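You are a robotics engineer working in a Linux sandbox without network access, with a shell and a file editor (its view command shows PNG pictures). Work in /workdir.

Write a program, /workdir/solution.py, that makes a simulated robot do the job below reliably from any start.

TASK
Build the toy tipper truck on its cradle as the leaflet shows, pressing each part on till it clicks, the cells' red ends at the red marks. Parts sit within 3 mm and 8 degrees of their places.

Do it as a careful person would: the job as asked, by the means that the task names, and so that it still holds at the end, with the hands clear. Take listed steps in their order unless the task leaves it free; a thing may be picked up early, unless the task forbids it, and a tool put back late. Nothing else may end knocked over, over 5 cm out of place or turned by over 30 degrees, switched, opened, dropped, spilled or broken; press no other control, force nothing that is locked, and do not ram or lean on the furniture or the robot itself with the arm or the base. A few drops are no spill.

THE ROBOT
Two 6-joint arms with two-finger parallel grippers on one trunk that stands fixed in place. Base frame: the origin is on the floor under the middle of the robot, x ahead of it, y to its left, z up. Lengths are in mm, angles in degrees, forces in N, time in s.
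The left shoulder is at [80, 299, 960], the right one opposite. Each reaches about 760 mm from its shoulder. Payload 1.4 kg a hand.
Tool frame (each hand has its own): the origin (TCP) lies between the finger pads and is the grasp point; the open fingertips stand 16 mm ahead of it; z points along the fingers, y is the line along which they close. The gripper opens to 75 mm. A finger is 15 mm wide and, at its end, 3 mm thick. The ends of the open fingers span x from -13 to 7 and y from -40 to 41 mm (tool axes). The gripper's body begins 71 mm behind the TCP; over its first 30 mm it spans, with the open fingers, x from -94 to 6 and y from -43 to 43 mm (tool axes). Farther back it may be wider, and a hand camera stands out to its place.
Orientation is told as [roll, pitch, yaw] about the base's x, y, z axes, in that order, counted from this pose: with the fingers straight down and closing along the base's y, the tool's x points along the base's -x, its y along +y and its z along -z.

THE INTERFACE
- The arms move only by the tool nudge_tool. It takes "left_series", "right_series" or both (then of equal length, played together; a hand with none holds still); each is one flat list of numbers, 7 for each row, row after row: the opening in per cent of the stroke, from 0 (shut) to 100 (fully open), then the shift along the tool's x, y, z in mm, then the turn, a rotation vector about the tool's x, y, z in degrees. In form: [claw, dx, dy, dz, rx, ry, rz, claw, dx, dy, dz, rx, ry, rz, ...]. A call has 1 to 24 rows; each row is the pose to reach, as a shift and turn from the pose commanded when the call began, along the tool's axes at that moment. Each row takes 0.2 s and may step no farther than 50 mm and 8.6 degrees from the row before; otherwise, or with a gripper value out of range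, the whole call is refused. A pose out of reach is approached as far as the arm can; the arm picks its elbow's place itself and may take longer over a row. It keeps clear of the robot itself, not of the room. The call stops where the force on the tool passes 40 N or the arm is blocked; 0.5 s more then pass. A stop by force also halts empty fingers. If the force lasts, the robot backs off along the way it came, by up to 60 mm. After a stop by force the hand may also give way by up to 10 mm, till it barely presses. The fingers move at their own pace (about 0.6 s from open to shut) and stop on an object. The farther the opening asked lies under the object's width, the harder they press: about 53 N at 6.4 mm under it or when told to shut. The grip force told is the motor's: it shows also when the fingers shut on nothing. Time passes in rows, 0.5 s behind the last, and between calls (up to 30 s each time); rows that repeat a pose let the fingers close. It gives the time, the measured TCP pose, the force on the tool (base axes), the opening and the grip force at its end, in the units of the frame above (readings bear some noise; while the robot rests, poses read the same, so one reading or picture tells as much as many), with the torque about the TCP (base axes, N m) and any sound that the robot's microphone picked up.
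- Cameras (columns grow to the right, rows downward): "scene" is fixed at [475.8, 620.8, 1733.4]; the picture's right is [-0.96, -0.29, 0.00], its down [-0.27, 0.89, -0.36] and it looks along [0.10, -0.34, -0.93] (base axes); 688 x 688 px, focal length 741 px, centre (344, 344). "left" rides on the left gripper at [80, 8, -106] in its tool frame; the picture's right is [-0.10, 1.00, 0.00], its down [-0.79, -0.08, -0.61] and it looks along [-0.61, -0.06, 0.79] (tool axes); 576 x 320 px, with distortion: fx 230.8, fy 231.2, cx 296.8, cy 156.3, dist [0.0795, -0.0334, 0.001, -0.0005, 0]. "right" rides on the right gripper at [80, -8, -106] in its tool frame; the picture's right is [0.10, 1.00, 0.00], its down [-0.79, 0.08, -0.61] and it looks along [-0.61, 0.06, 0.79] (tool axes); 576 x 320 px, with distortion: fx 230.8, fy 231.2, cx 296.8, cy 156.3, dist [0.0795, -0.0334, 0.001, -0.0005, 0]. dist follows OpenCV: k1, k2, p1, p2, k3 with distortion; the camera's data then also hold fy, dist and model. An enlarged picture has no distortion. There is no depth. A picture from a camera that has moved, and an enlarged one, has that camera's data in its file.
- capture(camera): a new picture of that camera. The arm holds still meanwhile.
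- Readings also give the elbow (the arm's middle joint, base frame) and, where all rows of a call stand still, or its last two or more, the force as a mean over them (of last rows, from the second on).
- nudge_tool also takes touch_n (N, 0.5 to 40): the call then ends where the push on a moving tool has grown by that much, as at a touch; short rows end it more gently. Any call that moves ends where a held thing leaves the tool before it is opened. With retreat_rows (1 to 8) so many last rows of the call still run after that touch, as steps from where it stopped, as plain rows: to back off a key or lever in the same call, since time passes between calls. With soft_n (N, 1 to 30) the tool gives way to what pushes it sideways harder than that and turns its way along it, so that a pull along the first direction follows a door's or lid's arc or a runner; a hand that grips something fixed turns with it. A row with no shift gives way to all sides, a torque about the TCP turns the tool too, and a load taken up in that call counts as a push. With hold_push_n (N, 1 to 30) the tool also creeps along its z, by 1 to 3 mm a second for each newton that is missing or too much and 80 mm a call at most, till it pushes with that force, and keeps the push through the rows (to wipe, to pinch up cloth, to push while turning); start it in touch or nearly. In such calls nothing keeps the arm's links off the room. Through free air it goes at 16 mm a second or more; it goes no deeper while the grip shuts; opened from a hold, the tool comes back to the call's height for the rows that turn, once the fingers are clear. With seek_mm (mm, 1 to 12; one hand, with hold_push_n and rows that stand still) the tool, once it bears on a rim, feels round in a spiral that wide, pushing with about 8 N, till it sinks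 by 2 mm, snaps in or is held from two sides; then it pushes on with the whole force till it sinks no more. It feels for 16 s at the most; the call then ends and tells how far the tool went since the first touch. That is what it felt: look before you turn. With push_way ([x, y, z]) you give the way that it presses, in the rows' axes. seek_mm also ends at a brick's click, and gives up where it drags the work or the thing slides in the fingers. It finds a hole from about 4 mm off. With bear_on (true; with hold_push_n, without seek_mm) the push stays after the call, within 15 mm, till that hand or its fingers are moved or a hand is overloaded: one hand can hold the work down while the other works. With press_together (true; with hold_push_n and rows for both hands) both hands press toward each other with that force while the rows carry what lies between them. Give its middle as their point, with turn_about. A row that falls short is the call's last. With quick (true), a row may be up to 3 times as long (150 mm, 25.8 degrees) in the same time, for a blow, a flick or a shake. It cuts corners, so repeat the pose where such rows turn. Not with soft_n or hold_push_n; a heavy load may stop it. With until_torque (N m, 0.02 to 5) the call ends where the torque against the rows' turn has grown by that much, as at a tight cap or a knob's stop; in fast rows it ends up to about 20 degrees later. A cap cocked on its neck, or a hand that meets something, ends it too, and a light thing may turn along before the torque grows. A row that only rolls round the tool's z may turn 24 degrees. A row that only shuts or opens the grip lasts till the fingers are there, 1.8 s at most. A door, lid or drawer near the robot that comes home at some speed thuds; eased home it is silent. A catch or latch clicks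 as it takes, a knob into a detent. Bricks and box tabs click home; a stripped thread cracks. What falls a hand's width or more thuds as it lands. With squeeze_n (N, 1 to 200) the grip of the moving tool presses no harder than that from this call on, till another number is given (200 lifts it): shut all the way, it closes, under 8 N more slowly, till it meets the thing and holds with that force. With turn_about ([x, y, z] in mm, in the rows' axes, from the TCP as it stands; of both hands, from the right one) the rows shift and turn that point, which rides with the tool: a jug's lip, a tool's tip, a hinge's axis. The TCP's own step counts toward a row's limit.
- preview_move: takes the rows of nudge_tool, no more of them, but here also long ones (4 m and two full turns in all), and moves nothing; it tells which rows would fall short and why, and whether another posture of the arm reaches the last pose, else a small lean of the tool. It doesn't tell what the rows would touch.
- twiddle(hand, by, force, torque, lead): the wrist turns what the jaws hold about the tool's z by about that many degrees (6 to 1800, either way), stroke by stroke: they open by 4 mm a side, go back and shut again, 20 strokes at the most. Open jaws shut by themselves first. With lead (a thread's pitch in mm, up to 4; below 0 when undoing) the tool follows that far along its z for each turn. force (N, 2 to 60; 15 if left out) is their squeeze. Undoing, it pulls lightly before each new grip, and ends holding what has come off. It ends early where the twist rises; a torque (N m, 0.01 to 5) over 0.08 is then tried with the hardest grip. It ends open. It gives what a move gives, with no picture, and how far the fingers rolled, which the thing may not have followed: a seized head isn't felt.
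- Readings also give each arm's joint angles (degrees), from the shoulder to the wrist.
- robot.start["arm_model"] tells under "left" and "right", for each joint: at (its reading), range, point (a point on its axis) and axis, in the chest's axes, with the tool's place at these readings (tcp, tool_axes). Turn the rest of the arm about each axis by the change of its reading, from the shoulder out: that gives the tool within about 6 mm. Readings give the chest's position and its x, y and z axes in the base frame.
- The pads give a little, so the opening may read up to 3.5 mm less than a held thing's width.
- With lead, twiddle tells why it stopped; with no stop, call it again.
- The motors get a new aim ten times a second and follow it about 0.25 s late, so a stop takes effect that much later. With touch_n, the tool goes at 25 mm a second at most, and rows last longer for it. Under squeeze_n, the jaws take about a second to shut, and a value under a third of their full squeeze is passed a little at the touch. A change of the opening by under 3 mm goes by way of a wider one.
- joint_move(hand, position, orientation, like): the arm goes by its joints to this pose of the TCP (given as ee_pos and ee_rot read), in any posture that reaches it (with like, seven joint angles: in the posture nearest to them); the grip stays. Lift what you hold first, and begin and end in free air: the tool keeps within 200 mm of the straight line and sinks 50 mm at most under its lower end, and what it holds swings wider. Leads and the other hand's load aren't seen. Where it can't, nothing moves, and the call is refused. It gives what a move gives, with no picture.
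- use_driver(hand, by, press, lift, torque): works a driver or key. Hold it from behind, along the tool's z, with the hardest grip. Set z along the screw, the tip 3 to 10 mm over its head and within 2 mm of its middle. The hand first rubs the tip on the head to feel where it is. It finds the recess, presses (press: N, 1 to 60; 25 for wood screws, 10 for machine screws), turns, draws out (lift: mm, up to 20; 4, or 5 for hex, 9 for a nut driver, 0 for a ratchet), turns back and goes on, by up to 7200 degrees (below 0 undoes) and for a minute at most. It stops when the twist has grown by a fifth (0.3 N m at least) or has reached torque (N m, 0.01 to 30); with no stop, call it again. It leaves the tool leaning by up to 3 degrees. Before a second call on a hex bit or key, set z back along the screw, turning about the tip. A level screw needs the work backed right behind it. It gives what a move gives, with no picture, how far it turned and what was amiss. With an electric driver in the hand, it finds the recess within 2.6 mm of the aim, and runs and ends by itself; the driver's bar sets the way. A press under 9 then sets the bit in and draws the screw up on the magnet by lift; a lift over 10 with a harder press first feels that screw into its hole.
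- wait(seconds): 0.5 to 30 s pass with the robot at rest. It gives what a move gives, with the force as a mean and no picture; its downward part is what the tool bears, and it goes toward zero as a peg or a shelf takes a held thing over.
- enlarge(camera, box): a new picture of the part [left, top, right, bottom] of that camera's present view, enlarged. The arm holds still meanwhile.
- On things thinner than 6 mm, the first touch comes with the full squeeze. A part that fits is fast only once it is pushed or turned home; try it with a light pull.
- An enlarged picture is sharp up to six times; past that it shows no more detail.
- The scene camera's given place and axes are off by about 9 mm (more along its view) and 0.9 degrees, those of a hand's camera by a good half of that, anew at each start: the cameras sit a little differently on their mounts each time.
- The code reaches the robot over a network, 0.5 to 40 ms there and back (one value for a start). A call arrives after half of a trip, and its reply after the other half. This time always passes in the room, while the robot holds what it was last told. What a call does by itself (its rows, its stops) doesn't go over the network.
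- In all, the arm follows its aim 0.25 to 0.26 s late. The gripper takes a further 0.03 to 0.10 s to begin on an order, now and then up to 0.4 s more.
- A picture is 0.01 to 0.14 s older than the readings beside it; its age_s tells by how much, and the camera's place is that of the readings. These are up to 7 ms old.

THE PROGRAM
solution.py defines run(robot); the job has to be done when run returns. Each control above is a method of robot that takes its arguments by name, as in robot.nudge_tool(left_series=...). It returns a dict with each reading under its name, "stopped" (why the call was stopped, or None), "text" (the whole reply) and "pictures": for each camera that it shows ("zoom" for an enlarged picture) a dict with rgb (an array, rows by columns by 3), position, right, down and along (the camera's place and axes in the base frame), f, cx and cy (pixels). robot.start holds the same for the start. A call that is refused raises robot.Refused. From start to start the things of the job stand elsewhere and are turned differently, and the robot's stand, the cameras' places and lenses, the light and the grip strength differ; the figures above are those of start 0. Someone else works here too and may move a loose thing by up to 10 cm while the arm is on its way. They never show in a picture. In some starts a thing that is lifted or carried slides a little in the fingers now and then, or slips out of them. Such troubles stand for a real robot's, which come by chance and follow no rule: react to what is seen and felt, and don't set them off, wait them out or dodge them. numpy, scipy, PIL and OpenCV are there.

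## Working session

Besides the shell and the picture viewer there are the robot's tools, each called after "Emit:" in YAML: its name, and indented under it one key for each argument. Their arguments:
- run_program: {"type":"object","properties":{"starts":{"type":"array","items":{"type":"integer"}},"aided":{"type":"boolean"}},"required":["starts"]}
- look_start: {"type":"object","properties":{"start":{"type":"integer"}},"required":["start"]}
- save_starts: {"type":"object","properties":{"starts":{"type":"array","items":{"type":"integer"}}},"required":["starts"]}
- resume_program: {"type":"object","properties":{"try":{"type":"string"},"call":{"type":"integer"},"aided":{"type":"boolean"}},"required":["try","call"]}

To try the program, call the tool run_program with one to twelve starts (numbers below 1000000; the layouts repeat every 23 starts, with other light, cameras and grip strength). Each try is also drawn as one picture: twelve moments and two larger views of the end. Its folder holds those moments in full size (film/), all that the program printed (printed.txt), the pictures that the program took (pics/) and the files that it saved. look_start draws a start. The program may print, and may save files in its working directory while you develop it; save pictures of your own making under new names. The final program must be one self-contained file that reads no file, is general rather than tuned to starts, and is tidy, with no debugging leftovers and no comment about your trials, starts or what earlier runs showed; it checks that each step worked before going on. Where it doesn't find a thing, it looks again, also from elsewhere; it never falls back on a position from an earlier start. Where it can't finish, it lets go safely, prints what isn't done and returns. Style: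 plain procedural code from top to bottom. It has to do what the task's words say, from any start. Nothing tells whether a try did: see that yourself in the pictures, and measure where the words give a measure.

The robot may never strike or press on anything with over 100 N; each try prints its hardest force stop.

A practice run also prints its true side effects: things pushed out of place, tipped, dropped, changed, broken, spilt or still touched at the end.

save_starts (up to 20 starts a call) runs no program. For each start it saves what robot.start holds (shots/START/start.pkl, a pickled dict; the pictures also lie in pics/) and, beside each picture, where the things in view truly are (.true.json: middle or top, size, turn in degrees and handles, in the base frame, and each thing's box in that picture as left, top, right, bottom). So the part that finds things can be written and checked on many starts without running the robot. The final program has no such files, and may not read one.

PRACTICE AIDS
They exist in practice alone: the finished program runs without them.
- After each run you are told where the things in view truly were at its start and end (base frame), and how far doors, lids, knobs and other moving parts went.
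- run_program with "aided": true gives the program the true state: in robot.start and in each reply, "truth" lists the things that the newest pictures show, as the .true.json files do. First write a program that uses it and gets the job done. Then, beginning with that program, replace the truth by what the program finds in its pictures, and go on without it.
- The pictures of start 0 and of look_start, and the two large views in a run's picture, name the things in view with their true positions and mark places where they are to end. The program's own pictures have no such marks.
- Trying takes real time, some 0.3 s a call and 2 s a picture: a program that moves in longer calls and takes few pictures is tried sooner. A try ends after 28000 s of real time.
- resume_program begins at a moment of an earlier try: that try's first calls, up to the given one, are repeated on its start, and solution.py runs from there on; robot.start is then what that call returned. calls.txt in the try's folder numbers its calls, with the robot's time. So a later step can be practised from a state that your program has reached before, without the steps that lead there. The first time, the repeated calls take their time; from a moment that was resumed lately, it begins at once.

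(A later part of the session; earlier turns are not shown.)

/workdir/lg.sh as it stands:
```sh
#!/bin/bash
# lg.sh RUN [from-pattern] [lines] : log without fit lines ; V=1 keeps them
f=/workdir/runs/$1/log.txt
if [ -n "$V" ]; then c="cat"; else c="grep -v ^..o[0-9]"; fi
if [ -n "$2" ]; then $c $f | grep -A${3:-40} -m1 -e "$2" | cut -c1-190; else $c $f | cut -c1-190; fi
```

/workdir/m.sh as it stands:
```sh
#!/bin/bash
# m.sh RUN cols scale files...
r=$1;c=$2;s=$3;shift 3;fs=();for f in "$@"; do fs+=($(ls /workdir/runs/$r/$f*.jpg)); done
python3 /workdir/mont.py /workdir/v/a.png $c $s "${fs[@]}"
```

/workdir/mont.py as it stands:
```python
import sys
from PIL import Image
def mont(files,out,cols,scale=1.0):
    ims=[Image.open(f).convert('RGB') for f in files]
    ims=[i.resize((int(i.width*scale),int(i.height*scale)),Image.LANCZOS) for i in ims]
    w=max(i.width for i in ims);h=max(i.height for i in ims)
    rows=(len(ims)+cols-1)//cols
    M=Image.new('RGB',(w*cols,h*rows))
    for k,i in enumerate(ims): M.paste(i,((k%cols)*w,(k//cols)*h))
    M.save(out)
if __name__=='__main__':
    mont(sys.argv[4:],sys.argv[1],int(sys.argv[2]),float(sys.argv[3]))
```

```bash
cd /workdir && awk '$1>=567 && $1<=614' runs/046_start165/trace.txt | sed 's/ w .* F / F /' | cut -c1-200; ./m.sh 046_start165 3 1 o237 o239 o241 o247 o249 o253
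```

```text
567 jaws<grasp t 821.4 p [441.1, 83.3, 764.4] F [-0.6, -0.4, 0.9] q [23.8, 35.6, 0.0, 132.4, -38.2, 71.4, -12.5] 
568 follow<lift t 822.4 p [437.2, 86.4, 785.1] F [-0.4, -0.5, -0.8] q [23.7, 30.4, 0.0, 133.1, -33.1, 71.3, -12.7] 
570 follow<travel t 824.5 p [438.8, 85.9, 841.2] F [0.8, 0.5, -1.1] q [23.7, 19.5, 0.0, 130.8, -20.0, 71.5, -12.6] 
571 follow<travel t 829.0 p [682.4, 159.9, 803.7] F [-1.8, 0.0, -0.1] q [6.3, 66.5, 0.0, 54.1, 14.6, 58.2, -25.9] 
572 follow<travel t 830.4 p [699.7, 179.6, 795.8] F [2.9, -0.4, 0.4] q [4.0, 72.6, 0.0, 44.0, 18.9, 56.3, -27.5] 
573 travel<approach t 831.1 p [698.7, 178.9, 794.0] F [0.4, 0.0, 0.0] q [4.1, 72.7, 0.0, 44.2, 19.0, 56.3, -27.5] 
576 settle<offer t 835.2 p [694.3, 181.9, 792.9] F [3.8, -1.4, -0.1] q [3.8, 70.0, 0.0, 50.5, 14.2, 56.0, -27.3] 
577 settle<offer t 836.9 p [693.6, 184.3, 793.8] F [2.4, -1.2, -0.3] q [3.5, 69.7, 0.0, 50.7, 14.5, 55.9, -27.2] 
578 settle<offer t 838.6 p [691.7, 189.9, 790.0] F [1.3, 0.5, -0.7] q [3.2, 70.0, 0.0, 50.3, 15.8, 56.5, -27.4] 
579 settle<offer t 840.3 p [688.5, 191.0, 785.8] F [1.4, -0.4, -0.2] q [3.1, 69.5, 0.0, 52.2, 14.7, 56.5, -27.5] 
580 settle<offer t 842.1 p [690.8, 190.3, 788.4] F [1.9, 0.5, -1.0] q [3.2, 69.9, 0.0, 50.7, 15.7, 56.9, -27.4] 
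581 settle<offer t 843.8 p [689.7, 190.0, 787.4] F [3.6, 0.0, -1.9] q [3.2, 69.8, 0.0, 51.3, 15.2, 56.5, -27.4] 
583 settle<offer t 846.5 p [694.2, 187.1, 791.7] F [3.5, 0.2, 0.1] q [3.5, 69.6, 0.0, 51.3, 13.9, 56.9, -27.2] 
584 settle<offer t 848.2 p [693.0, 186.3, 793.0] F [2.0, 0.2, -1.4] q [3.5, 69.5, 0.0, 51.0, 14.7, 56.5, -27.3] 
585 settle<offer t 849.9 p [692.8, 186.4, 793.2] F [3.9, 0.4, 0.6] q [3.5, 69.2, 0.0, 51.8, 14.0, 56.5, -27.4] 
586 settle<offer t 851.6 p [692.7, 186.6, 792.7] F [2.6, -0.1, 0.2] q [3.5, 69.0, 0.0, 52.2, 13.6, 56.7, -27.3] 
587 settle<offer t 853.3 p [692.5, 186.1, 793.1] F [4.3, -1.1, -0.7] q [3.5, 69.1, 0.0, 51.9, 14.0, 56.7, -27.4] 
588 settle<offer t 855.1 p [691.9, 186.6, 793.7] F [5.5, -0.4, 0.7] q [3.5, 69.1, 0.0, 51.7, 14.4, 56.5, -27.4] 
590 settle<offer t 857.8 p [691.2, 188.5, 788.1] F [-0.1, -0.8, -0.8] q [3.4, 69.5, 0.0, 52.1, 13.9, 56.8, -27.5] 
591 settle<offer t 859.6 p [693.2, 185.9, 792.3] F [5.2, -0.1, 0.4] q [3.5, 69.6, 0.0, 51.1, 14.4, 56.4, -27.3] 
592 settle<offer t 861.3 p [692.7, 186.1, 793.0] F [-1.1, -0.3, 1.2] q [3.4, 69.4, 0.0, 51.5, 14.2, 56.2, -27.6] 
593 settle<offer t 863.0 p [692.1, 185.8, 793.5] F [2.3, -0.7, -1.1] q [3.5, 69.2, 0.0, 51.7, 14.2, 56.5, -27.4] 
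594 settle<offer t 864.7 p [691.8, 185.8, 794.0] F [3.9, -0.1, -0.4] q [3.5, 69.6, 0.0, 50.6, 15.4, 56.2, -27.5] 
595 settle<offer t 866.5 p [691.9, 186.0, 793.7] F [4.0, -0.1, -0.1] q [3.5, 68.9, 0.0, 52.3, 13.7, 56.6, -27.3] 
597 settle<offer t 869.1 p [693.7, 186.1, 792.7] F [2.7, 0.4, -0.3] q [3.4, 69.5, 0.0, 51.4, 14.0, 56.2, -27.8] 
598 settle<offer t 870.8 p [692.5, 186.8, 793.2] F [4.1, -0.7, 0.6] q [3.4, 69.3, 0.0, 51.4, 14.5, 56.4, -27.6] 
599 settle<offer t 872.5 p [692.0, 186.6, 793.5] F [3.9, -0.2, -0.4] q [3.5, 69.1, 0.0, 51.8, 14.3, 56.3, -27.9] 
600 settle<offer t 874.4 p [692.1, 186.8, 792.3] F [2.0, 0.0, 0.5] q [3.4, 69.3, 0.0, 51.7, 14.2, 56.2, -27.5] 
601 settle<offer t 876.1 p [693.0, 187.1, 792.7] F [5.1, -0.4, 0.0] q [3.4, 69.4, 0.0, 51.4, 14.3, 56.5, -27.6] 
602 settle<offer t 877.8 p [692.7, 185.5, 792.3] F [2.6, -0.1, 0.0] q [3.5, 69.6, 0.0, 51.1, 14.5, 56.2, -27.7] 
604 settle<insert t 880.5 p [685.3, 189.9, 788.7] F [3.7, 0.1, -1.3] q [3.1, 67.7, 0.0, 55.7, 12.4, 55.9, -28.5] 
605 settle<insert t 882.2 p [683.8, 190.1, 790.0] F [3.3, 0.4, -0.5] q [3.1, 67.5, 0.0, 55.6, 13.0, 55.8, -28.0] 
606 press<g t 883.0 p [680.5, 194.6, 789.5] F [3.9, -0.8, 1.4] q [2.7, 66.8, 0.0, 56.7, 13.2, 55.7, -28.3] 
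607 press<g t 883.7 p [677.8, 197.1, 789.6] F [5.7, -4.3, 0.6] q [2.4, 65.5, 0.0, 59.7, 11.1, 55.6, -29.1] 
608 press<g t 884.4 p [676.2, 199.1, 787.9] F [7.5, -6.7, 1.2] q [2.4, 65.4, 0.0, 59.9, 11.5, 55.9, -29.4] 
610 ease_off<let_go t 886.3 p [679.2, 196.5, 789.4] F [-1.6, -0.8, 1.9] q [2.5, 65.5, 0.0, 60.3, 9.8, 55.2, -29.7] 
611 jaws<let_go t 887.2 p [680.1, 197.9, 790.2] F [1.3, 0.5, -0.2] q [2.3, 65.4, 0.0, 60.3, 9.7, 55.2, -29.7] 
612 follow<glide t 888.1 p [684.4, 194.2, 790.7] F [-5.5, 2.9, 0.8] q [2.7, 68.5, 0.0, 52.7, 16.4, 55.6, -28.6] 
613 jaws<let_go t 889.5 p [689.2, 190.6, 793.1] F [-1.7, 1.1, 0.3] q [3.1, 68.5, 0.0, 52.8, 14.6, 55.8, -28.6] 
614 follow<rise t 890.8 p [690.6, 189.8, 833.6] F [0.1, -0.4, -0.4] q [3.2, 65.4, 0.0, 49.7, 20.7, 56.1, -28.7] 
```

View /workdir/v/a.png

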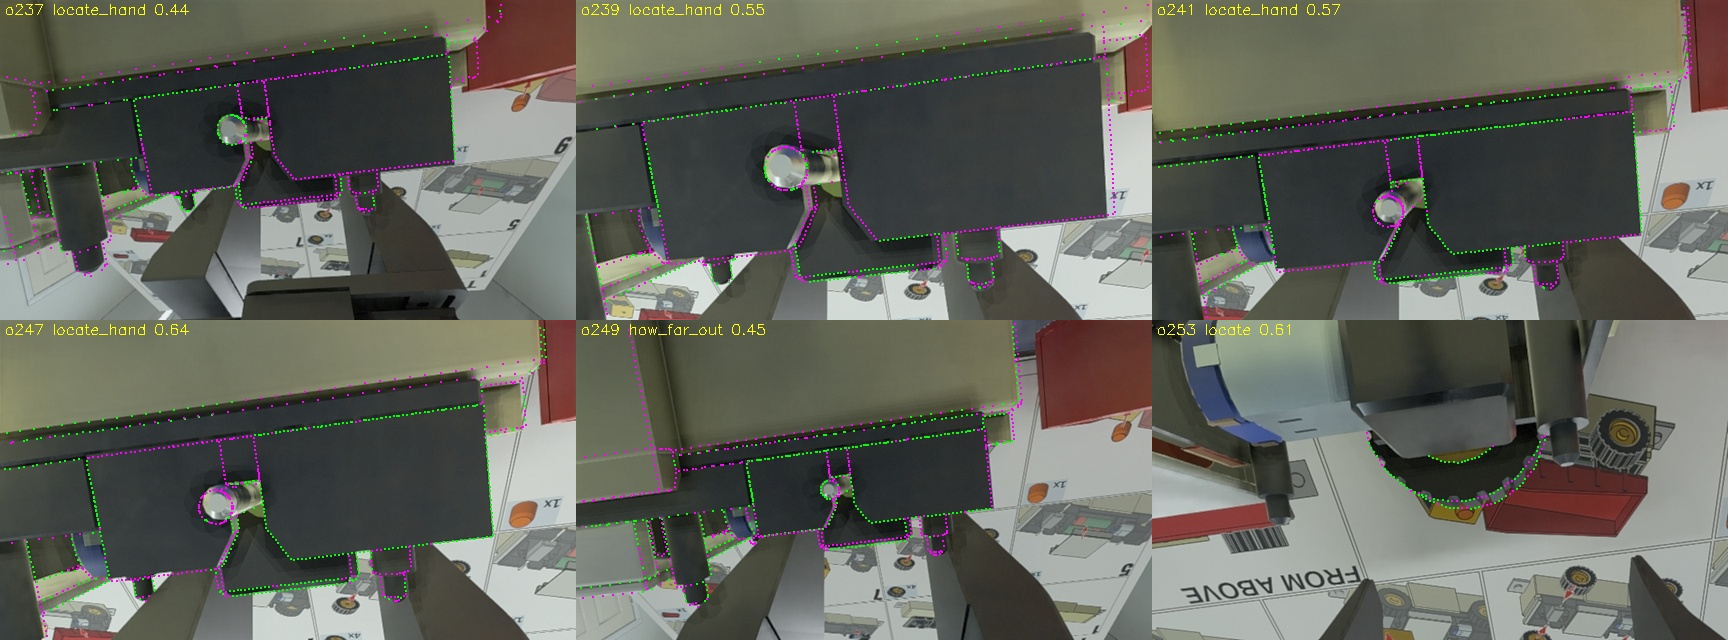

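```bash
cd /workdir && sed -n 1,128p src/2_parts.py; cat /tmp/u6.py; cat dev/pv.py
```

```text
# ---------------------------------------------------------------- the things of the job


def cradle_solids():
    end_lip = prism(1, -20, 20, [(90.6, 40), (90.6, 43.6), (92.5, 45.8), (97.4, 45.8), (97.4, 40)])
    side_lip = prism(0, -30.1, 30.1, [(28.1, 39.2), (28.1, 44.2), (29.6, 46.9), (33.2, 46.9), (33.2, 39.2)])
    block = box(-97.4, 97.4, -26, 26, -2, 40, 1)
    block[:, 2] = block[:, 2].clip(0)
    return ([block] + mirrored(end_lip, box(97.4, 119, -11.9, 11.9, 0, 2.8), by=(-1, 1, 1))
            + mirrored(side_lip, box(-30.1, 30.1, 25, 33.2, 0, 39.2)))


def bay_solids():
    """One half of the battery bay: an end wall with its red mark and contacts, a plus sign and ribs."""
    ribs = [prism(0, 15, 21.1, [(10.6 + s * 4.3, 3), (10.6 + s * 4.3, 9.8), (10.6 + s * 9.4, 15), (10.6 + s * 9.4, 3)])
            for s in (1, -1)]
    return [box(26, 29, -19.7, 19.7, 3, 20.8), box(25.9, 29.1, -17.6, -3.6, 20.8, 21.4),
            box(6, 13, -11.3, -9.9, 8.9, 9.1), box(8.8, 10.2, -14.1, -7.1, 8.9, 9.1)
            ] + mirrored(box(25.7, 26, 6.5, 14.7, 11.8, 20.1), *ribs)


def chassis_solids():
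    def wall(x0, x1, notch0, notch1):
        return prism(1, 24, 27, [(x0, 3), (x0, 18 - 4 * notch0), (x0 + 2.5 * notch0, 18),
                                 (x1 - 2.5 * notch1, 18), (x1, 18 - 4 * notch1), (x1, 3)])

    def post(x, y, top):
        return [round_bar(2, (x, y), (3, 3.65), (top, 3.65)),
                round_bar(2, (x, y), (top, 2.2), (top + 4.8, 2.2), (top + 6, 1))]

    def guide(x0, x1, y):
        return prism(0, x0, x1, [(y, 3), (y, 8), (y + 2, 11), (y + 2.5, 11), (y + 2.5, 3)])

    solids = [box(-90, 90, -26.8, 26.8, 0, 3), box(90, 96.1, -29, 29, 7, 16, 1)]
    solids += mirrored(box(87, 90, -24, 24, 3, 18), by=(-1, 1, 1))
    solids += mirrored(wall(-90, -64, 0, 1), wall(-60, -44, 1, 0), wall(42, 58, 0, 1), wall(62, 90, 1, 0),
                       box(-44, 42, 24, 27, 3, 11.8), box(-64, -60, 24, 27, 3, 8.2), box(58, 62, 24, 27, 3, 8.2),
                       guide(52, 57, 15.5), guide(63, 68, 15.5), guide(-74.3, -67, 13.7), guide(-57.2, -52, 13.7),
                       box(-11, 31.8, 6.9, 14.3, 3, 8.9), *post(-23, 19, 28))
    solids += post(-82, 0, 28) + post(46, 0, 18) + post(80, 0, 18)
    return solids + [solid + [10.5, 0, 0] for solid in mirrored(*bay_solids(), by=(-1, -1, 1))]


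def rod_solids():
    """Its tips tell best how far off it is, so they count several times."""
    rod, tip = (round_bar(1, (0, 7), (y, 1.45), (38.7, 1.45)) for y in (-38.7, 38.6))
    return [rod] + 3 * mirrored(tip)


def axle_solids():
    """A block with rounded edges on a rod."""
    arc = np.radians(np.arange(11.25, 360, 22.5))
    circle = np.c_[np.cos(arc), np.sin(arc)]
    return [prism(1, -14.9, 14.9, np.sign(circle) * [6.9, 5.9] + 1.1 * circle + [0, 7])] + rod_solids()


def gearbox_solids():
    """The housing, a foot, the motor with its cap, boss, shaft and two contacts, and the rod."""
    arc = np.radians(np.r_[-49.5:50:16.5, 130.5:230:16.5])
    outline = 10 * np.c_[np.cos(arc), np.sin(arc)] + [0, 11.3]
    motor = [prism(0, x0, x1, outline) for x0, x1 in ((10, 28.2), (28.2, 34.1))]
    ends = [round_bar(0, (0, 11.1), (x0, r), (x1, r)) for x0, x1, r in ((34.1, 35.7, 4.5), (35.7, 35.8, 1.9))]
    return ([box(-13, 10, -13, 13, 0, 23.2, 1.2), box(10, 23.4, -11.5, 11.5, 0, 3.3), *motor, *ends]
            + mirrored(box(34.1, 34.2, 5.1, 8.6, 6.9, 15.3)) + rod_solids())


def cell_solids():
    return [round_bar(0, (0, 0), (x0, r), (x1, r))
            for x0, x1, r in ((-25, 12, 6.96), (12, 23.4, 6.96), (23.4, 25, 2.45))]


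def cover_solids():
    tongue = prism(0, -25, 25, [(21.2, 17.4), (21.2, 0), (21.7, 0), (23.5, 3), (23.5, 17.4)])
    return [box(-29, 29, -27, 27, 17.4, 19.7)] + mirrored(box(-29, 29, 23.5, 27, 4.8, 17.4), tongue)


def wheel_solids():
    """The hole is in the face toward +y; the other face shows a rim and a hub."""
    return [round_bar(1, (0, 0), (-y0, r), (y1, r))
            for y0, y1, r in ((7.87, 7.87, 21.8), (7.97, 7.97, 12.92), (8.1, 0, 11), (8.2, 0, 4.3), (0, 8.1, 2.7))]


def cab_solids():
    body = prism(1, -26, 26, [(-24, 6.1), (-24, 49.9), (15.2, 49.9), (23, 25.8), (23, 6.1)])
    window = prism(1, 26, 26.2, [(-17, 29.1), (-17, 44.9), (12, 44.9), (17, 29.1)])
    windscreen = prism(1, -22, 22, [(22, 28.8), (16.5, 45.8), (16.7, 45.8), (22.2, 28.8)])
    peg = round_bar(2, (-5, 0), (49.9, 2.4), (54.8, 2.4), (55.8, 1.4))
    return [body, peg, windscreen, box(23, 23.3, -11, 11, 9.8, 21.8)] + mirrored(window, box(-24, 23, 23.5, 26, 0, 6.1))


def bed_solids():
    side = prism(1, 25.9, 29, [(-60.8, 6.6), (-60.8, 26), (43, 41.8), (60.8, 41.8), (60.8, 6.6)])
    sockets = [round_bar(2, place, (0, 4.3), (6.8, 4.3)) for place in ((-52, 0), (7, -19), (7, 19))]
    return [box(-58.1, 58.1, -25.9, 25.9, 6.8, 9.4), box(58.1, 61, -28.8, 28.8, 6.6, 41.8),
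            box(-61, -58.1, -28.8, 28.8, 6.6, 26)] + mirrored(side, box(52, 55, 14, 22, 0, 6.8)) + sockets


def beacon_solids():
    """The thin disc stands for the hole underneath."""
    return [round_bar(2, (0, 0), (0.1, 8), (11.8, 8), (15.8, 6.5)), round_bar(2, (0, 0), (0, 2.7), (1, 2.7))]


def finger_solids(width):
    tip = [(6.5, -0.1, 16), (6.5, 2.9, 16), (-6.5, -0.1, 14.5), (-6.5, 2.4, 14.5)]
    knee = [(6.9, 0.8, -11.3), (6.9, 7.45, -11.3), (-29.1, 0.8, -11.3), (-29.1, 3.8, -11.3)]
    root = [(7, 3.15, -49.2), (7, 23.25, -49.2), (-62.3, 3.15, -49.2), (-62.3, 6.2, -49.2)]
    return mirrored(*(np.array(ring) + [0, width / 2, 0] for ring in (tip + knee, knee + root)))


def carriage_solids(width):
    return mirrored(box(-65, 7.5, width / 2 + 2, width / 2 + 27, -70, -49))


def kind(solids, spots, rest=0.0, period=360):
    """spots: coloured points, the first one over the origin. rest: the origin's height as the thing
    lies ready. period: the turn about z after which it looks the same."""
    form = shape(solids)
    low, high = form.corners.min(0), form.corners.max(0)
    return SimpleNamespace(form=form, skin=skin(solids, 5), spots=spots, rest=rest, period=period,
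                           low=low, high=high, middle=(low + high) / 2)


def patch(colour, xs, ys, *zs):
    return [(colour, (x, y, z)) for x in xs for y in ys for z in zs]


KINDS = dict(
    cradle=kind(cradle_solids(), patch("cream", (0, -85, 85), (0, -18, 18), 40), period=180),
exec(open('/workdir/dev/pv.py').read())
for r in sys.argv[1:]:
    job=load2(r)
    for t in job.things: t.guessed=[]
    t=[t for t in job.things if t.name=='wheel' and not t.fitted];t=min(t,key=lambda t:t.pose[:2,3]@[1,.7])
    if t.pose[1,1]>0: t.pose=t.pose@turn(z=180);t.home=t.pose.copy()
    seats=seats_for(job,t);t0=time.time()
    g,w,lie=choose_grip(job,t,seats);m=rate_seats(job,t,seats,g[None],np.array([w]))[:,0];s=seats[m.argmax()]
    tl=np.array([shift(0,d,0)@release_pose(s)@g for d in (15,11,8,4,0)]);q,room=reach(job,tl)
    print(r[9:12],gdesc(g),lie,'marks',m,'elbow',(q[:,2]+min(job.errors[2],0)).round(),'clear',clearance(tl,hand_skin(job,43),truck(job),6),'here',rate(job,t,(t.pose@g)[None],np.array([w]),8),f'{time.time()-t0:.0f}s')
exec(open('/workdir/dev/sm.py').read())
import json,glob,os
from PIL import Image
def load2(p):
    job,start,_,_=pickle.load(open('/workdir/runs/'+p,'rb'));job.robot=SimpleNamespace(start=start);job.side=getattr(job,"side","left");return job
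def picmap(run):
    c=[int(l.split()[0]) for l in open(f'/workdir/runs/{run}/calls.txt') if 'enlarge' in l]
    p=sorted(glob.glob(f'/workdir/runs/{run}/pics/*_zoom.png'),key=lambda f:int(os.path.basename(f).split('_')[0]))
    return dict(zip(c,p))
def getview(job,f,width=60,side='left'):
    d=json.load(open(f[:-3]+'json'));d['rgb']=np.array(Image.open(f).convert('RGB'))
    scene=d['rgb'].shape[0]==d['rgb'].shape[1]
    v=make_view(d,job.balance['scene' if scene else [k for k in job.balance if k!='scene'][0]])
    if scene: v.pose=job.scene;v.hand=(hand_shape(width),shift(0,0,-900));v.blockers=[];return v
    st=job.robot.start
    eye0=inv(shift(*st[side+'_ee_pos'])@turn(*st[side+'_ee_rot'])@turn(y=180))@make_view(st['pictures'][side]).pose
    read=v.pose@inv(eye0)
    near=np.array([0.,40,70,40,90,0]);o=read[:3,3]-150*read[:3,2]-job.arm.points[0];near[0]=-np.degrees(np.arctan2(o[1],o[0]))*job.arm.axes[0,2]*-1
    job.joints=solve(job.arm,read,near)[0];tool=tool_pose(job)
    v.pose=tool@job.eye;v.hand=(hand_shape(width),tool);v.blockers=[v.hand];return v
def draw(view,form,pose,k=1):
    im=(255*(view.rgb/255.)**.7).astype(np.uint8);im=cv2.resize(im,None,fx=k,fy=k,interpolation=cv2.INTER_CUBIC)
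    p,a=visible_edges(form,pose,view)
    px,an=image_edges(view,apply(pose,p),a@pose[:3,:3].T);n,m,ap=match_edges(view,px,an)
    for q,ok in zip(px*k,(abs(m)<1)&(ap<2.5)):
        x,y=int(q[0]),int(q[1]);im[y:y+2,x:x+2]=(0,255,0) if ok else (255,0,255)
    return im[...,::-1]
def grid(ims,cols,name='/workdir/v/a.png'):
    h=max(i.shape[0] for i in ims);w=max(i.shape[1] for i in ims)
    ims=[np.pad(i,((0,h-i.shape[0]),(0,w-i.shape[1]),(0,0))) for i in ims];ims+=[np.zeros_like(ims[0])]*(-len(ims)%cols)
    cv2.imwrite(name,np.vstack([np.hstack(ims[k:k+cols]) for k in range(0,len(ims),cols)]))
```

```bash
cd /workdir && awk '$1>=385 && $1<=433' runs/046_start165/trace.txt | sed 's/ w .* F / F /' | cut -c1-130; V=1 ./lg.sh 046_start165 "grasp.384" 50 | cut -c1-130
```

```text
385 follow<lift t 548.1 p [486.9, 39.8, 796.0] F [0.0, 0.2, -1.1] q [27.4, 37.2, 0.0, 112.3, -16.2, 75.1, -11.4] 
387 follow<travel t 549.8 p [488.9, 39.7, 826.6] F [1.7, -0.2, -1.6] q [27.3, 32.8, 0.0, 111.0, -11.0, 75.1, -11.4] 
388 follow<travel t 553.7 p [693.3, 183.1, 853.9] F [-2.7, -0.1, -0.4] q [4.0, 64.8, 0.0, 46.2, 24.3, 57.2, -28.2] 
389 follow<travel t 555.5 p [692.8, 181.6, 792.8] F [3.6, 0.8, -1.1] q [4.4, 77.3, 0.0, 32.0, 32.0, 58.1, -28.7] 
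390 travel<approach t 556.2 p [695.4, 182.0, 795.0] F [1.8, -0.3, -0.4] q [4.3, 77.4, 0.0, 31.6, 31.6, 58.0, -28.7] 
393 follow<rise t 559.9 p [705.6, 181.7, 857.7] F [-1.1, 0.0, 0.8] q [4.1, 63.9, 0.0, 49.8, 16.6, 57.4, -28.3] 
394 recover<mount t 560.7 p [701.2, 181.9, 851.4] F [-1.9, -0.5, -0.1] q [4.1, 63.8, 0.0, 50.8, 16.8, 57.4, -28.2] 
395 follow<travel t 562.3 p [693.0, 185.1, 789.4] F [1.2, 0.0, 0.1] q [4.7, 75.4, 0.0, 36.1, 29.6, 60.3, -31.0] 
396 travel<approach t 563.0 p [697.1, 185.4, 793.6] F [3.9, 0.9, 0.5] q [4.7, 75.5, 0.0, 35.5, 29.0, 60.3, -30.9] 
399 settle<offer t 566.7 p [692.6, 185.8, 793.6] F [-3.3, 0.4, 0.5] q [4.7, 73.4, 0.0, 39.7, 27.2, 60.4, -31.1] 
400 settle<offer t 568.6 p [692.2, 185.4, 794.1] F [-4.8, 0.8, 1.4] q [4.7, 72.9, 0.0, 40.6, 26.6, 60.5, -31.1] 
402 settle<offer t 571.5 p [689.9, 185.3, 795.6] F [-4.0, 2.6, 0.5] q [4.7, 72.5, 0.0, 41.0, 27.1, 60.4, -31.1] 
403 settle<offer t 573.5 p [692.8, 185.1, 793.9] F [-1.1, 0.0, 1.5] q [4.7, 74.0, 0.0, 38.3, 28.2, 60.2, -31.6] 
404 settle<offer t 575.4 p [692.5, 185.1, 793.9] F [-2.0, 0.6, 0.4] q [4.7, 73.5, 0.0, 39.5, 27.3, 60.2, -31.1] 
405 settle<offer t 577.3 p [692.9, 184.5, 795.0] F [-1.2, 0.2, 2.6] q [4.7, 73.7, 0.0, 38.7, 27.9, 60.2, -31.4] 
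406 settle<offer t 579.2 p [693.4, 184.9, 793.9] F [-4.1, -0.7, 1.4] q [4.7, 74.4, 0.0, 37.5, 28.8, 60.4, -31.1] 
408 settle<insert t 581.9 p [693.6, 189.6, 793.5] F [3.1, 0.0, 1.9] q [4.4, 71.5, 0.0, 44.2, 23.2, 60.8, -31.4] 
409 settle<insert t 583.6 p [690.4, 189.9, 787.6] F [1.8, -0.4, -0.1] q [4.6, 71.8, 0.0, 44.2, 23.8, 61.3, -31.5] 
410 settle<insert t 585.3 p [693.9, 189.3, 795.5] F [3.9, 0.3, 0.4] q [4.4, 71.2, 0.0, 44.5, 23.0, 60.7, -31.5] 
411 settle<insert t 587.0 p [688.8, 189.3, 789.9] F [2.6, 0.0, 0.3] q [4.4, 72.0, 0.0, 43.3, 25.2, 60.5, -31.6] 
412 settle<insert t 588.8 p [687.6, 189.2, 789.3] F [3.5, 0.8, 0.1] q [4.4, 71.6, 0.0, 44.1, 24.8, 60.4, -31.6] 
413 settle<insert t 590.5 p [690.5, 189.3, 794.5] F [3.9, -0.2, 0.4] q [4.4, 70.7, 0.0, 45.4, 23.1, 60.6, -31.3] 
414 press<g t 591.2 p [685.0, 193.1, 790.8] F [3.5, -1.7, 0.1] q [4.1, 70.7, 0.0, 45.3, 25.1, 60.7, -31.7] 
415 press<g t 591.9 p [682.7, 194.7, 790.2] F [9.2, -4.2, 0.9] q [4.0, 68.8, 0.0, 49.6, 22.0, 60.8, -31.8] 
417 ease_off<put_in t 593.7 p [685.2, 193.5, 789.1] F [1.1, -0.3, -0.9] q [4.1, 69.1, 0.0, 49.7, 20.6, 60.5, -31.9] 
418 follow<glide t 594.6 p [693.6, 184.2, 783.9] F [-0.5, 0.3, 0.2] q [5.0, 75.0, 0.0, 38.6, 26.8, 61.0, -31.1] 
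419 withdraw<put_in t 595.3 p [700.0, 185.1, 789.5] F [-0.3, 0.0, -0.4] q [4.8, 74.9, 0.0, 38.2, 25.7, 61.0, -31.1] 
421 settle<offer t 598.4 p [691.3, 185.3, 794.3] F [-3.1, 0.3, -0.8] q [4.7, 73.1, 0.0, 40.0, 27.4, 60.4, -31.1] 
423 settle<insert t 601.1 p [691.2, 188.1, 794.3] F [1.5, -0.8, 2.2] q [4.6, 70.6, 0.0, 45.7, 22.6, 60.9, -31.0] 
424 settle<insert t 602.9 p [689.2, 190.9, 791.6] F [3.3, -0.3, 0.3] q [4.3, 70.9, 0.0, 45.4, 23.4, 60.5, -31.2] 
425 settle<insert t 604.6 p [694.3, 187.5, 800.5] F [1.2, 0.1, 1.0] q [4.4, 71.3, 0.0, 43.1, 24.4, 60.2, -31.3] 
426 settle<insert t 606.3 p [692.7, 189.4, 800.5] F [-1.8, 1.2, 1.1] q [4.3, 70.6, 0.0, 44.6, 23.6, 60.0, -31.5] 
427 settle<insert t 608.1 p [687.8, 189.9, 791.8] F [2.5, -0.2, 0.1] q [4.3, 71.4, 0.0, 44.0, 25.2, 60.3, -31.6] 
428 settle<insert t 609.8 p [688.2, 190.3, 794.2] F [2.3, -0.1, -0.6] q [4.3, 70.8, 0.0, 44.9, 24.4, 60.3, -31.7] 
429 press<g t 610.7 p [684.5, 193.4, 791.5] F [-0.5, -1.7, -0.5] q [4.1, 70.8, 0.0, 45.0, 25.5, 60.4, -31.9] 
430 press<g t 611.5 p [682.7, 195.1, 791.4] F [9.4, -4.5, 0.7] q [3.9, 69.8, 0.0, 47.0, 24.4, 60.1, -32.3] 
432 ease_off<put_in t 613.3 p [685.0, 192.7, 790.8] F [-1.6, 0.0, -1.0] q [4.0, 70.3, 0.0, 46.5, 23.8, 59.6, -32.4] 
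433 follow<glide t 614.5 p [696.2, 185.0, 793.2] F [-1.7, 0.1, 0.6] q [4.7, 75.3, 0.0, 36.0, 28.9, 60.2, -31.6] 
 grasp[384] True width 42.6 in hand [-0.6  0.   1.8 -0.   0.2  0. ] q [ 27.4  41.3 112.7 -20.5  75.1 -11.4] 17s
  o165 locate share 0.69 n 215 d [-0.  -0.4  0.3 -0.3  0.  -0. ] 0.5s
  o166 locate share 0.69 n 215 d [-0.  -0.5  0.3 -0.7  0.1  0.1] 0.5s
  o167 locate_hand share 0.23 n 920 d [ 1.3  0.1 -4.1 -0.2 -0.3  0. ] 0.8s
  o168 locate_hand share 0.45 n 996 d [-3.7 -0.5 -4.8 -0.9 -0.6 -0. ] 0.3s
  o169 locate_truck share 0.48 n 902 d [ 0.1 -0.   0.   0.  -0.  -0.1] 0.2s
  o170 locate share 0.16 n 49 d [ 0. -0.  0. -0. -0.  0.] 0.1s
  o171 locate share 0.16 n 49 d [ 0.1 -0.4  0.  -0.  -0.1  0. ] 0.2s
  o172 locate share 0.18 n 69 d [ -0.1   2.8   3.8 -22.   -0.1   0.3] 0.1s
wheel: the wheel doesn't show in the fingers
  o173 locate_hand share 0.45 n 907 d [-1.1  1.6  6.5  0.5  0.6 -0.1] 0.4s
  o174 locate_truck share 0.49 n 792 d [-0. -0.  0.  0. -0. -0.] 0.2s
  o175 locate_hand share 0.57 n 1151 d [ 0.  -0.2  0.1 -0.  -0.   0. ] 0.4s
  o176 locate_truck share 0.58 n 1085 d [-0.   0.1 -0.  -0.   0.   0.1] 0.2s
  o177 locate_hand share 0.55 n 1176 d [ 1.5 -0.3 -1.2 -0.2 -0.2 -0.1] 0.5s
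  o178 locate_truck share 0.57 n 1113 d [ 0. -0.  0.  0. -0. -0.] 0.3s
  o179 locate_hand share 0.56 n 1182 d [-0.1  0.4  0.3  0.1  0.1 -0. ] 0.5s
  o180 locate_truck share 0.58 n 1117 d [ 0.  0. -0. -0.  0.  0.] 0.2s
 offer[407] 13 calls aside [0. 0. 0.] miss [ 1.3  0.7  0.4  0.3  0.2 -0.3] q [  4.7  74.5  37.2  29.   60.5 -31.1] 49s
 press[414] F [ 0.  -3.  -0.3] off [-2.4 -4.8 -2.8 -0.8  0.   0.6] 
 press[415] F [ 0.  -6.  -0.6] off [-2.4 -0.8 -3.1 -0.2  0.7  0.8] 
 press_home[415] clicked False 
  o181 how_far_out share 0.45 n 1012 d [ 1.  -8.2  2.   2.2  0.1 -0.3] 2.4s
 how_far_out[416] 11.3 
  o182 locate_hand share 0.48 n 965 d [ 0.4 -2.1 -0.9 -0.4 -0.4  0.1] 0.6s
  o183 locate_truck share 0.52 n 893 d [-0.  -0.1  0.  -0.   0.   0.1] 0.2s
  o184 locate_hand share 0.54 n 1185 d [ 0.   0.6  0.5  0.1  0.1 -0.1] 0.8s
  o185 locate_truck share 0.57 n 1114 d [ 0.1  0.1 -0.   0.  -0.  -0.1] 0.6s
 offer[422] 3 calls aside [-0.7  0.   1.1] miss [ 0.2  0.5  0.6 -0.2 -0.1 -0.2] q [  4.7  73.   40.2  27.2  60.4 -31. ] 9s
 press[429] F [ 0.  -3.  -0.3] off [-2.2 -3.1 -3.6 -0.5  0.1  0.4] 
 press[430] F [ 0.  -6.  -0.6] off [-2.4 -0.8 -3.7 -0.4  0.4  0.1] 
 press_home[430] clicked False 
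  o186 how_far_out share 0.46 n 1028 d [-1.6 -6.9  0.7  1.   0.2  1. ] 1.6s
 how_far_out[431] 9.6 
  o187 locate_hand share 0.54 n 1114 d [-2.   0.5  0.5  0.3  0.3  0.1] 0.7s
  o188 locate_truck share 0.57 n 1039 d [-0.   0.2 -0.  -0.   0.   0.1] 0.3s
  o189 locate_hand share 0.42 n 1063 d [-1.7  0.8  0.9  0.2  0.5  0.1] 0.5s
  o190 locate_hand share 0.53 n 1059 d [-0.3  4.2  0.8  0.6  0.3 -0.3] 0.5s
  o191 locate_truck share 0.54 n 940 d [-0.  -0.1  0.   0.  -0.  -0.1] 0.2s
wheel: the wheel lies badly in the fingers
  o192 locate_hand share 0.43 n 898 d [ 1.1 -4.1 -1.1 -0.8 -0.5 -0.1] 0.5s
  o193 locate_truck share 0.50 n 794 d [ 0.  -0.2  0.   0.  -0.  -0.1] 0.3s
  o194 locate_hand share 0.58 n 1133 d [ 0.1 -0.2  0.2  0.   0.   0. ] 0.4s
  o195 locate_truck share 0.59 n 1073 d [ 0.  0. -0. -0.  0.  0.] 0.2s
  o196 locate_hand share 0.53 n 1140 d [ 3.3 -1.4 -3.7 -0.6 -0.6 -0.1] 0.9s
  o197 locate_truck share 0.57 n 1091 d [-0.  -0.1  0.  -0.   0.   0. ] 0.4s
  o198 locate share 0.36 n 37 d [-0. -0. -0.  0.  0. -0.] 0.2s
  o199 locate share 0.38 n 36 d [-0.1 -0.4 -0.1  0.1  0.1 -0. ] 0.2s
  o200 locate_hand share 0.53 n 1222 d [-0.9  1.2  3.1  0.4  0.4 -0. ] 0.3s
  o201 locate_truck share 0.57 n 1142 d [ 0.   0.  -0.   0.  -0.  -0.1] 0.3s
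  o202 locate_hand share 0.57 n 1222 d [-1.2 -0.3  0.2  0.1  0.1  0.1] 0.5s
```

```bash
cd /workdir && for s in 120 121 124 125 126 127 138; do echo "## $s"; ./lg.sh 046_start$s "CK wheel1 " 60 | sed -n '1,/CK wheel2/p' | grep -E "choose_grip|offer|press\[|how_far|squeeze|heard" | sed -e 's/up \[[^]]*\]//' -e 's/  */ /g' | cut -c1-130; done; ls runs/046_start165/*.pkl
```

```text
## 120
 choose_grip[392] wheel at [189. 19.2 27.5] h 1 : N [-0. -4. -5.] az 90 tilt 32 lie None 
 choose_grip[397] wheel at [186.9 20.1 27.5] h -180 : N [ 0. -5.5 -4. ] az -90 tilt 46 lie None 
 offer[423] 15 calls aside [0. 0. 0.] miss [ 0.6 -0.3 -0.7 -0.1 0. -0.1] q [ 5.2 67.7 46.3 26.3 62.1 -32.2] 37s
 press[428] F [ 0. -3. -0.3] off [-1.5 -3.9 -2. -0.7 -0.4 0.6] 
 [429] heard: snap
 press[429] F [ 0. -6. -0.6] off [-2.4 -5. -1.3 -0.9 -0.7 1. ] 
## 121
 choose_grip[411] wheel at [188.6 18.9 27.5] h 0 : N [-0. -4. -5.] az 90 tilt 36 lie None 
 choose_grip[416] wheel at [188.5 19.7 27.5] h 180 : N [ 0. -5.5 -3. ] az -90 tilt 50 lie None 
 offer[445] 17 calls aside [0. 0. 0.] miss [ 0.2 0.7 1.3 -0.1 0.1 0. ] q [ 3.9 69. 47.3 23.9 59.2 -31.1] 41s
 press[447] F [ 0. -3. -0.3] off [-0.7 -1.1 -0.2 0.2 0.3 0.3] 
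 [448] heard: snap
 press[448] F [ 0. -6. -0.6] off [-2.2 -6.6 -1.7 -1. -0.7 0.7] 
## 124
 choose_grip[385] wheel at [188.5 19.1 27.5] h 1 : N [-0. -4. -5.] az 90 tilt 32 lie None 
 choose_grip[390] wheel at [188.8 19.5 27.5] h 180 : N [ 0. -5.5 -4. ] az -90 tilt 46 lie None 
 offer[422] 16 calls aside [0. 0. 0.] miss [-0.8 -0.2 0.5 0.4 0.2 -0.1] q [ 4.8 64.6 53.9 19.3 61.7 -24.6] 42s
 press[425] F [ 0. -3. -0.3] off [-0.4 -0.6 -0.3 0.2 0.4 0.1] 
 [426] heard: snap
 press[426] F [ 0. -6. -0.6] off [-1.8 -6.9 -0.2 -0.6 0. 0.2] 
 [427] heard: pop
 [446] heard: snap
 squeeze_on[448] 14 calls clicked True N [-62.4 16.9 94.4] az -180 tilt 48 q [ 17.4 64.6 40. 46.5 131.8 56.1] 28s
## 125
 choose_grip[378] wheel at [188.7 19.2 27.5] h 0 : N [-0. -4. -5.] az 90 tilt 32 lie None 
 choose_grip[383] wheel at [187.9 18.5 27.5] h -179 : N [ 0. -5.5 -4. ] az -90 tilt 46 lie None 
 offer[413] 17 calls aside [0. 0. 0.] miss [ 0.5 -0.8 0.5 0.1 0.1 0.1] q [ 5.5 68.1 46.4 26.1 63.2 -29.9] 42s
 press[415] F [ 0. -3. -0.3] off [-1.5 -1.6 -1.3 -0.4 -0.2 0.3] 
 press[416] F [ 0. -6. -0.6] off [-2.1 -4.3 -1.7 -1. -0.6 0.5] 
 press[417] F [ 0. -10. -1.] off [-1.3 -5. -2. -1.1 0.3 -0.2] 
 how_far_out[418] 0.5 
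 [438] heard: snap
 squeeze_on[440] 14 calls clicked True N [-64.5 17.9 90.9] az -180 tilt 52 q [ 17.9 60.3 51.9 35. 133.4 51.6] 28s
## 126
 choose_grip[399] wheel at [188.1 19.4 27.5] h -179 : N [ 0. -5.5 -3. ] az -90 tilt 46 lie None 
 offer[423] 11 calls aside [0. 0. 0.] miss [ 0.2 -0.1 0.7 0.1 0.3 -0.1] q [ 5.3 65.1 51. 22.6 63.5 -25.6] 30s
 press[426] F [ 0. -3. -0.3] off [-1.2 -3.8 -0.6 -0.5 -0. 0.2] 
 [427] heard: snap
 press[427] F [ 0. -6. -0.6] off [-1.6 -4.9 -1.3 -0.6 -0.4 0.5] 
## 127
 choose_grip[371] wheel at [189.3 19.4 27.5] h -0 : N [-0. -4. -5.] az 90 tilt 36 lie None 
 choose_grip[376] wheel at [188.6 19.4 27.5] h 180 : N [ 0. -5.5 -3. ] az -90 tilt 50 lie None 
 offer[402] 15 calls aside [0. 0. 0.] miss [-0.7 0.7 1. 0.1 0.2 0. ] q [ 5. 68.2 48.4 23.3 61.7 -31.1] 55s
 press[404] F [ 0. -3. -0.3] off [-0.8 -1.2 -1.2 0. -0. -0.1] 
 press[405] F [ 0. -6. -0.6] off [-2. -6. -1.5 -0.5 -0.3 0.6] 
 [406] heard: snap
 press[406] F [ 0. -10. -1.] off [-1.8 -4.9 -2. -0.6 -0.3 0.8] 
 [407] heard: pop
 [426] heard: snap
 squeeze_on[428] 14 calls clicked True N [-64.7 15.8 94.6] az 180 tilt 55 q [ 18.1 61.7 51.1 33.8 135.3 48.1] 28s
## 138
 choose_grip[362] wheel at [189. 19.2 27.5] h 0 : N [-0. -4. -5.] az 90 tilt 32 lie None 
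 choose_grip[367] wheel at [188.2 19.1 27.5] h -180 : N [ 0. -5.5 -5. ] az -90 tilt 46 lie None 
 offer[399] 21 calls aside [0. 0. 0.] miss [-0.2 0.1 0.9 0.2 0.1 0.2] q [ 6. 72.9 36.1 34.9 64. -29. ] 72s
 press[406] F [ 0. -3. -0.3] off [ 0.5 -0.2 -1.1 -0.2 -0.1 0.1] 
 press[407] F [ 0. -6. -0.6] off [-0.7 -1.3 -0.1 -0.4 0.2 0.2] 
 how_far_out[408] 9.7 
 offer[417] 6 calls aside [-0.6 0. 1.2] miss [-0.1 0.6 -0.7 0.1 -0. 0.3] q [ 5.9 72.1 37.1 34.3 64.2 -28.7] 16s
 press[424] F [ 0. -3. -0.3] off [ 0.4 -1.2 -0.8 -0.2 -0. 0.3] 
 press[425] F [ 0. -6. -0.6] off [-0.2 -0.2 -1.7 -0.2 0.3 0.1] 
 how_far_out[426] 9.6 
 offer[439] 10 calls aside [ 0.7 0. -1.1] miss [ 0.8 -0.2 0. 0.3 0.2 -0.2] q [ 5.2 68.9 45.5 26.2 62.7 -27.5] 26s
 press[441] F [ 0. -3. -0.3] off [-1.3 -2.3 0. -0.1 0.2 0.3] 
 [442] heard: snap
 press[442] F [ 0. -6. -0.6] off [-2.2 -6.1 0. -1.1 -0.5 0.7] 
 [443] heard: pop
 [459] heard: snap
 squeeze_on[461] 11 calls clicked True N [-63.4 17.9 91.1] az -179 tilt 52 q [ 17.8 61. 50.8 36.3 133.2 53.6] 23s
runs/046_start165/ck_axle1.pkl
runs/046_start165/ck_cell1.pkl
runs/046_start165/ck_cell2.pkl
runs/046_start165/ck_chassis1.pkl
runs/046_start165/ck_cover1.pkl
runs/046_start165/ck_gearbox1.pkl
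runs/046_start165/ck_ready.pkl
runs/046_start165/ck_seek1290.pkl
runs/046_start165/ck_seek654.pkl
runs/046_start165/ck_seek737.pkl
runs/046_start165/ck_seek843.pkl
runs/046_start165/ck_stuck1290.pkl
runs/046_start165/ck_stuck1293.pkl
runs/046_start165/ck_stuck1296.pkl
runs/046_start165/ck_stuck1299.pkl
runs/046_start165/ck_wheel0_1300.pkl
runs/046_start165/ck_wheel1.pkl
runs/046_start165/ck_wheel1_1034.pkl
runs/046_start165/ck_wheel1_550.pkl
runs/046_start165/ck_wheel1_661.pkl
runs/046_start165/ck_wheel1_706.pkl
runs/046_start165/ck_wheel1_744.pkl
runs/046_start165/ck_wheel1_850.pkl
```

```bash
cd /workdir && f(){ awk -v a=$2 -v b=$3 '$1>=a && $1<=b' runs/046_start$1/trace.txt | cut -c1-190; echo; }; f 124 424 430; f 127 403 410; f 138 440 446; f 121 446 452; f 120 427 433; grep -h -B1 -A0 "pop" runs/04[3-6]*/trace.txt | grep pop | awk '{print $2}' | sort | uniq -c
```

```text
424 settle<insert t 634.3 p [674.0, 189.8, 813.6] w 42.4 g 45.9 F [2.8, -1.0, -1.3] q [4.3, 62.4, 0.0, 58.2, 16.9, 61.3, -25.2] 
425 press<g t 635.0 p [673.4, 192.2, 812.3] w 42.4 g 45.5 F [2.3, -1.9, -1.2] q [4.1, 62.0, 0.0, 59.3, 16.0, 61.3, -25.2] 
426 press<g t 635.8 p [668.4, 199.2, 812.2] w 42.4 g 46.1 F [3.4, -3.8, 1.9] q [3.5, 61.2, 0.0, 60.4, 17.0, 61.2, -25.9] heard: snap
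427 ease_off<let_go t 636.5 p [668.0, 197.0, 812.7] w 42.4 g 46.3 F [-1.6, -0.3, -0.9] q [3.6, 61.2, 0.0, 60.4, 16.8, 60.8, -25.9] heard: pop
428 jaws<let_go t 637.7 p [669.9, 198.9, 813.3] w 48.8 g 0.0 F [-0.4, -0.2, 0.2] q [3.6, 61.2, 0.0, 60.4, 16.5, 61.3, -25.9] 
429 follow<glide t 638.6 p [678.1, 189.2, 815.5] w 48.8 g 0.0 F [0.1, 0.4, -0.3] q [4.5, 64.2, 0.0, 53.7, 20.5, 61.9, -25.1] 
430 jaws<let_go t 639.6 p [678.9, 188.5, 815.7] w 66.7 g 0.1 F [0.8, -0.6, 0.6] q [4.6, 64.2, 0.0, 53.7, 20.2, 61.9, -25.1] 

403 settle<insert t 586.5 p [680.3, 190.8, 801.2] w 42.2 g 54.1 F [1.7, -0.2, -0.7] q [4.6, 66.5, 0.0, 51.8, 21.4, 61.5, -31.3] 
404 press<g t 587.2 p [679.1, 193.4, 800.2] w 42.2 g 53.7 F [6.4, -2.6, 0.9] q [4.3, 66.3, 0.0, 52.4, 21.3, 61.3, -31.7] 
405 press<g t 588.0 p [674.4, 199.5, 799.9] w 42.2 g 53.8 F [3.7, -2.4, 1.4] q [3.8, 65.0, 0.0, 54.7, 20.9, 61.6, -31.7] 
406 press<g t 588.7 p [671.4, 202.1, 799.4] w 42.2 g 53.9 F [10.3, -7.0, 0.6] q [3.6, 64.1, 0.0, 56.5, 20.1, 61.5, -31.7] heard: snap
407 ease_off<let_go t 589.7 p [673.9, 198.5, 800.0] w 42.2 g 53.7 F [1.1, -0.2, 0.3] q [3.8, 63.9, 0.0, 57.6, 17.8, 60.9, -31.4] heard: pop
408 jaws<let_go t 590.6 p [674.9, 200.2, 800.9] w 48.9 g 3.2 F [0.6, 0.2, 1.2] q [3.6, 63.9, 0.0, 57.6, 17.6, 60.9, -31.5] 
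409 follow<glide t 591.6 p [676.9, 196.1, 801.2] w 48.9 g 3.9 F [-5.7, 1.8, 1.4] q [4.1, 66.7, 0.0, 50.9, 23.5, 61.6, -30.2] 
410 jaws<let_go t 592.3 p [677.0, 196.0, 801.5] w 49.0 g 3.8 F [-4.1, 1.3, 1.5] q [4.1, 66.6, 0.0, 50.9, 23.5, 61.5, -30.2] 

440 settle<insert t 620.8 p [677.7, 189.0, 805.0] w 42.5 g 53.3 F [3.4, -0.9, -1.0] q [4.8, 66.6, 0.0, 50.3, 23.7, 62.4, -28.0] 
441 press<g t 621.5 p [675.9, 192.5, 805.1] w 42.5 g 53.0 F [3.2, -0.9, 1.5] q [4.5, 65.8, 0.0, 51.7, 23.1, 62.4, -28.2] 
442 press<g t 622.2 p [671.1, 198.6, 805.0] w 42.6 g 52.8 F [5.8, -2.8, 1.7] q [4.0, 65.1, 0.0, 52.5, 24.2, 62.3, -28.4] heard: snap
443 ease_off<let_go t 622.9 p [671.5, 196.1, 805.3] w 42.6 g 53.1 F [1.3, 0.3, -1.0] q [4.1, 65.1, 0.0, 52.6, 23.8, 61.9, -28.5] heard: pop
444 jaws<let_go t 623.8 p [672.7, 197.0, 806.1] w 48.6 g 0.7 F [1.0, -0.7, -0.3] q [4.1, 65.1, 0.0, 52.5, 23.6, 62.3, -28.6] 
445 follow<glide t 624.8 p [682.1, 186.6, 810.8] w 48.3 g 0.1 F [-3.6, 1.0, -0.4] q [5.1, 68.5, 0.0, 44.8, 27.7, 62.8, -27.6] 
446 jaws<let_go t 625.8 p [681.8, 186.5, 810.8] w 66.7 g 0.1 F [-2.1, 0.5, 0.2] q [5.1, 68.9, 0.0, 43.8, 28.6, 62.9, -27.6] 

446 settle<insert t 659.9 p [678.7, 195.5, 802.2] w 42.4 g 52.5 F [4.3, 0.1, -0.2] q [3.6, 66.9, 0.0, 51.0, 22.6, 59.1, -31.4] 
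447 press<g t 660.6 p [677.8, 198.2, 802.0] w 42.4 g 51.9 F [5.7, -2.5, -0.9] q [3.4, 66.0, 0.0, 52.9, 21.1, 59.1, -31.6] 
448 press<g t 661.3 p [672.9, 204.8, 800.9] w 42.4 g 51.6 F [0.9, -3.1, 3.5] q [2.7, 65.7, 0.0, 53.2, 22.8, 59.1, -31.7] heard: snap
449 ease_off<let_go t 662.0 p [673.3, 203.0, 801.3] w 42.4 g 52.4 F [-1.9, -0.6, -2.3] q [2.8, 65.9, 0.0, 52.7, 22.9, 58.7, -31.9] 
450 jaws<let_go t 663.0 p [675.2, 204.5, 802.4] w 48.7 g 0.6 F [0.0, -1.0, -0.1] q [2.7, 65.8, 0.0, 52.8, 22.5, 58.9, -31.8] 
451 follow<glide t 663.9 p [680.9, 195.3, 802.2] w 48.1 g 0.0 F [-3.4, 0.1, -0.5] q [3.6, 69.3, 0.0, 45.4, 27.1, 59.3, -30.9] 
452 jaws<let_go t 664.6 p [681.0, 195.3, 802.4] w 48.1 g 0.0 F [-2.9, -0.5, -0.4] q [3.6, 69.3, 0.0, 45.4, 27.1, 59.3, -30.9] 

427 settle<insert t 614.8 p [679.0, 190.3, 811.1] w 42.3 g 54.9 F [3.1, 0.0, -0.3] q [4.8, 66.1, 0.0, 49.7, 24.9, 61.9, -32.5] 
428 press<g t 615.5 p [676.2, 195.2, 810.4] w 42.3 g 54.6 F [-2.1, -1.9, 0.1] q [4.4, 65.6, 0.0, 50.5, 25.4, 62.0, -32.7] 
429 press<g t 616.2 p [672.2, 200.4, 811.0] w 42.3 g 54.7 F [6.8, -3.3, -0.6] q [4.0, 64.3, 0.0, 52.8, 24.7, 62.0, -32.6] heard: snap
430 ease_off<let_go t 617.0 p [672.4, 197.7, 811.2] w 42.3 g 54.3 F [-1.1, 0.3, -0.9] q [4.1, 64.4, 0.0, 52.8, 24.4, 61.6, -32.4] 
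431 jaws<let_go t 617.9 p [673.2, 197.8, 811.8] w 48.4 g 0.0 F [0.5, 0.0, -0.4] q [4.2, 64.3, 0.0, 52.7, 24.5, 62.1, -32.4] 
432 follow<glide t 618.9 p [683.5, 187.8, 817.1] w 48.4 g 0.0 F [-2.1, 0.6, -0.2] q [5.2, 67.9, 0.0, 44.5, 28.6, 63.0, -31.3] 
433 jaws<let_go t 619.9 p [683.4, 187.3, 816.7] w 66.5 g 0.0 F [0.4, 0.2, 0.1] q [5.3, 68.0, 0.0, 44.2, 28.8, 63.2, -31.3] 

      7 ease_off<let_go
      2 follow<rise
```

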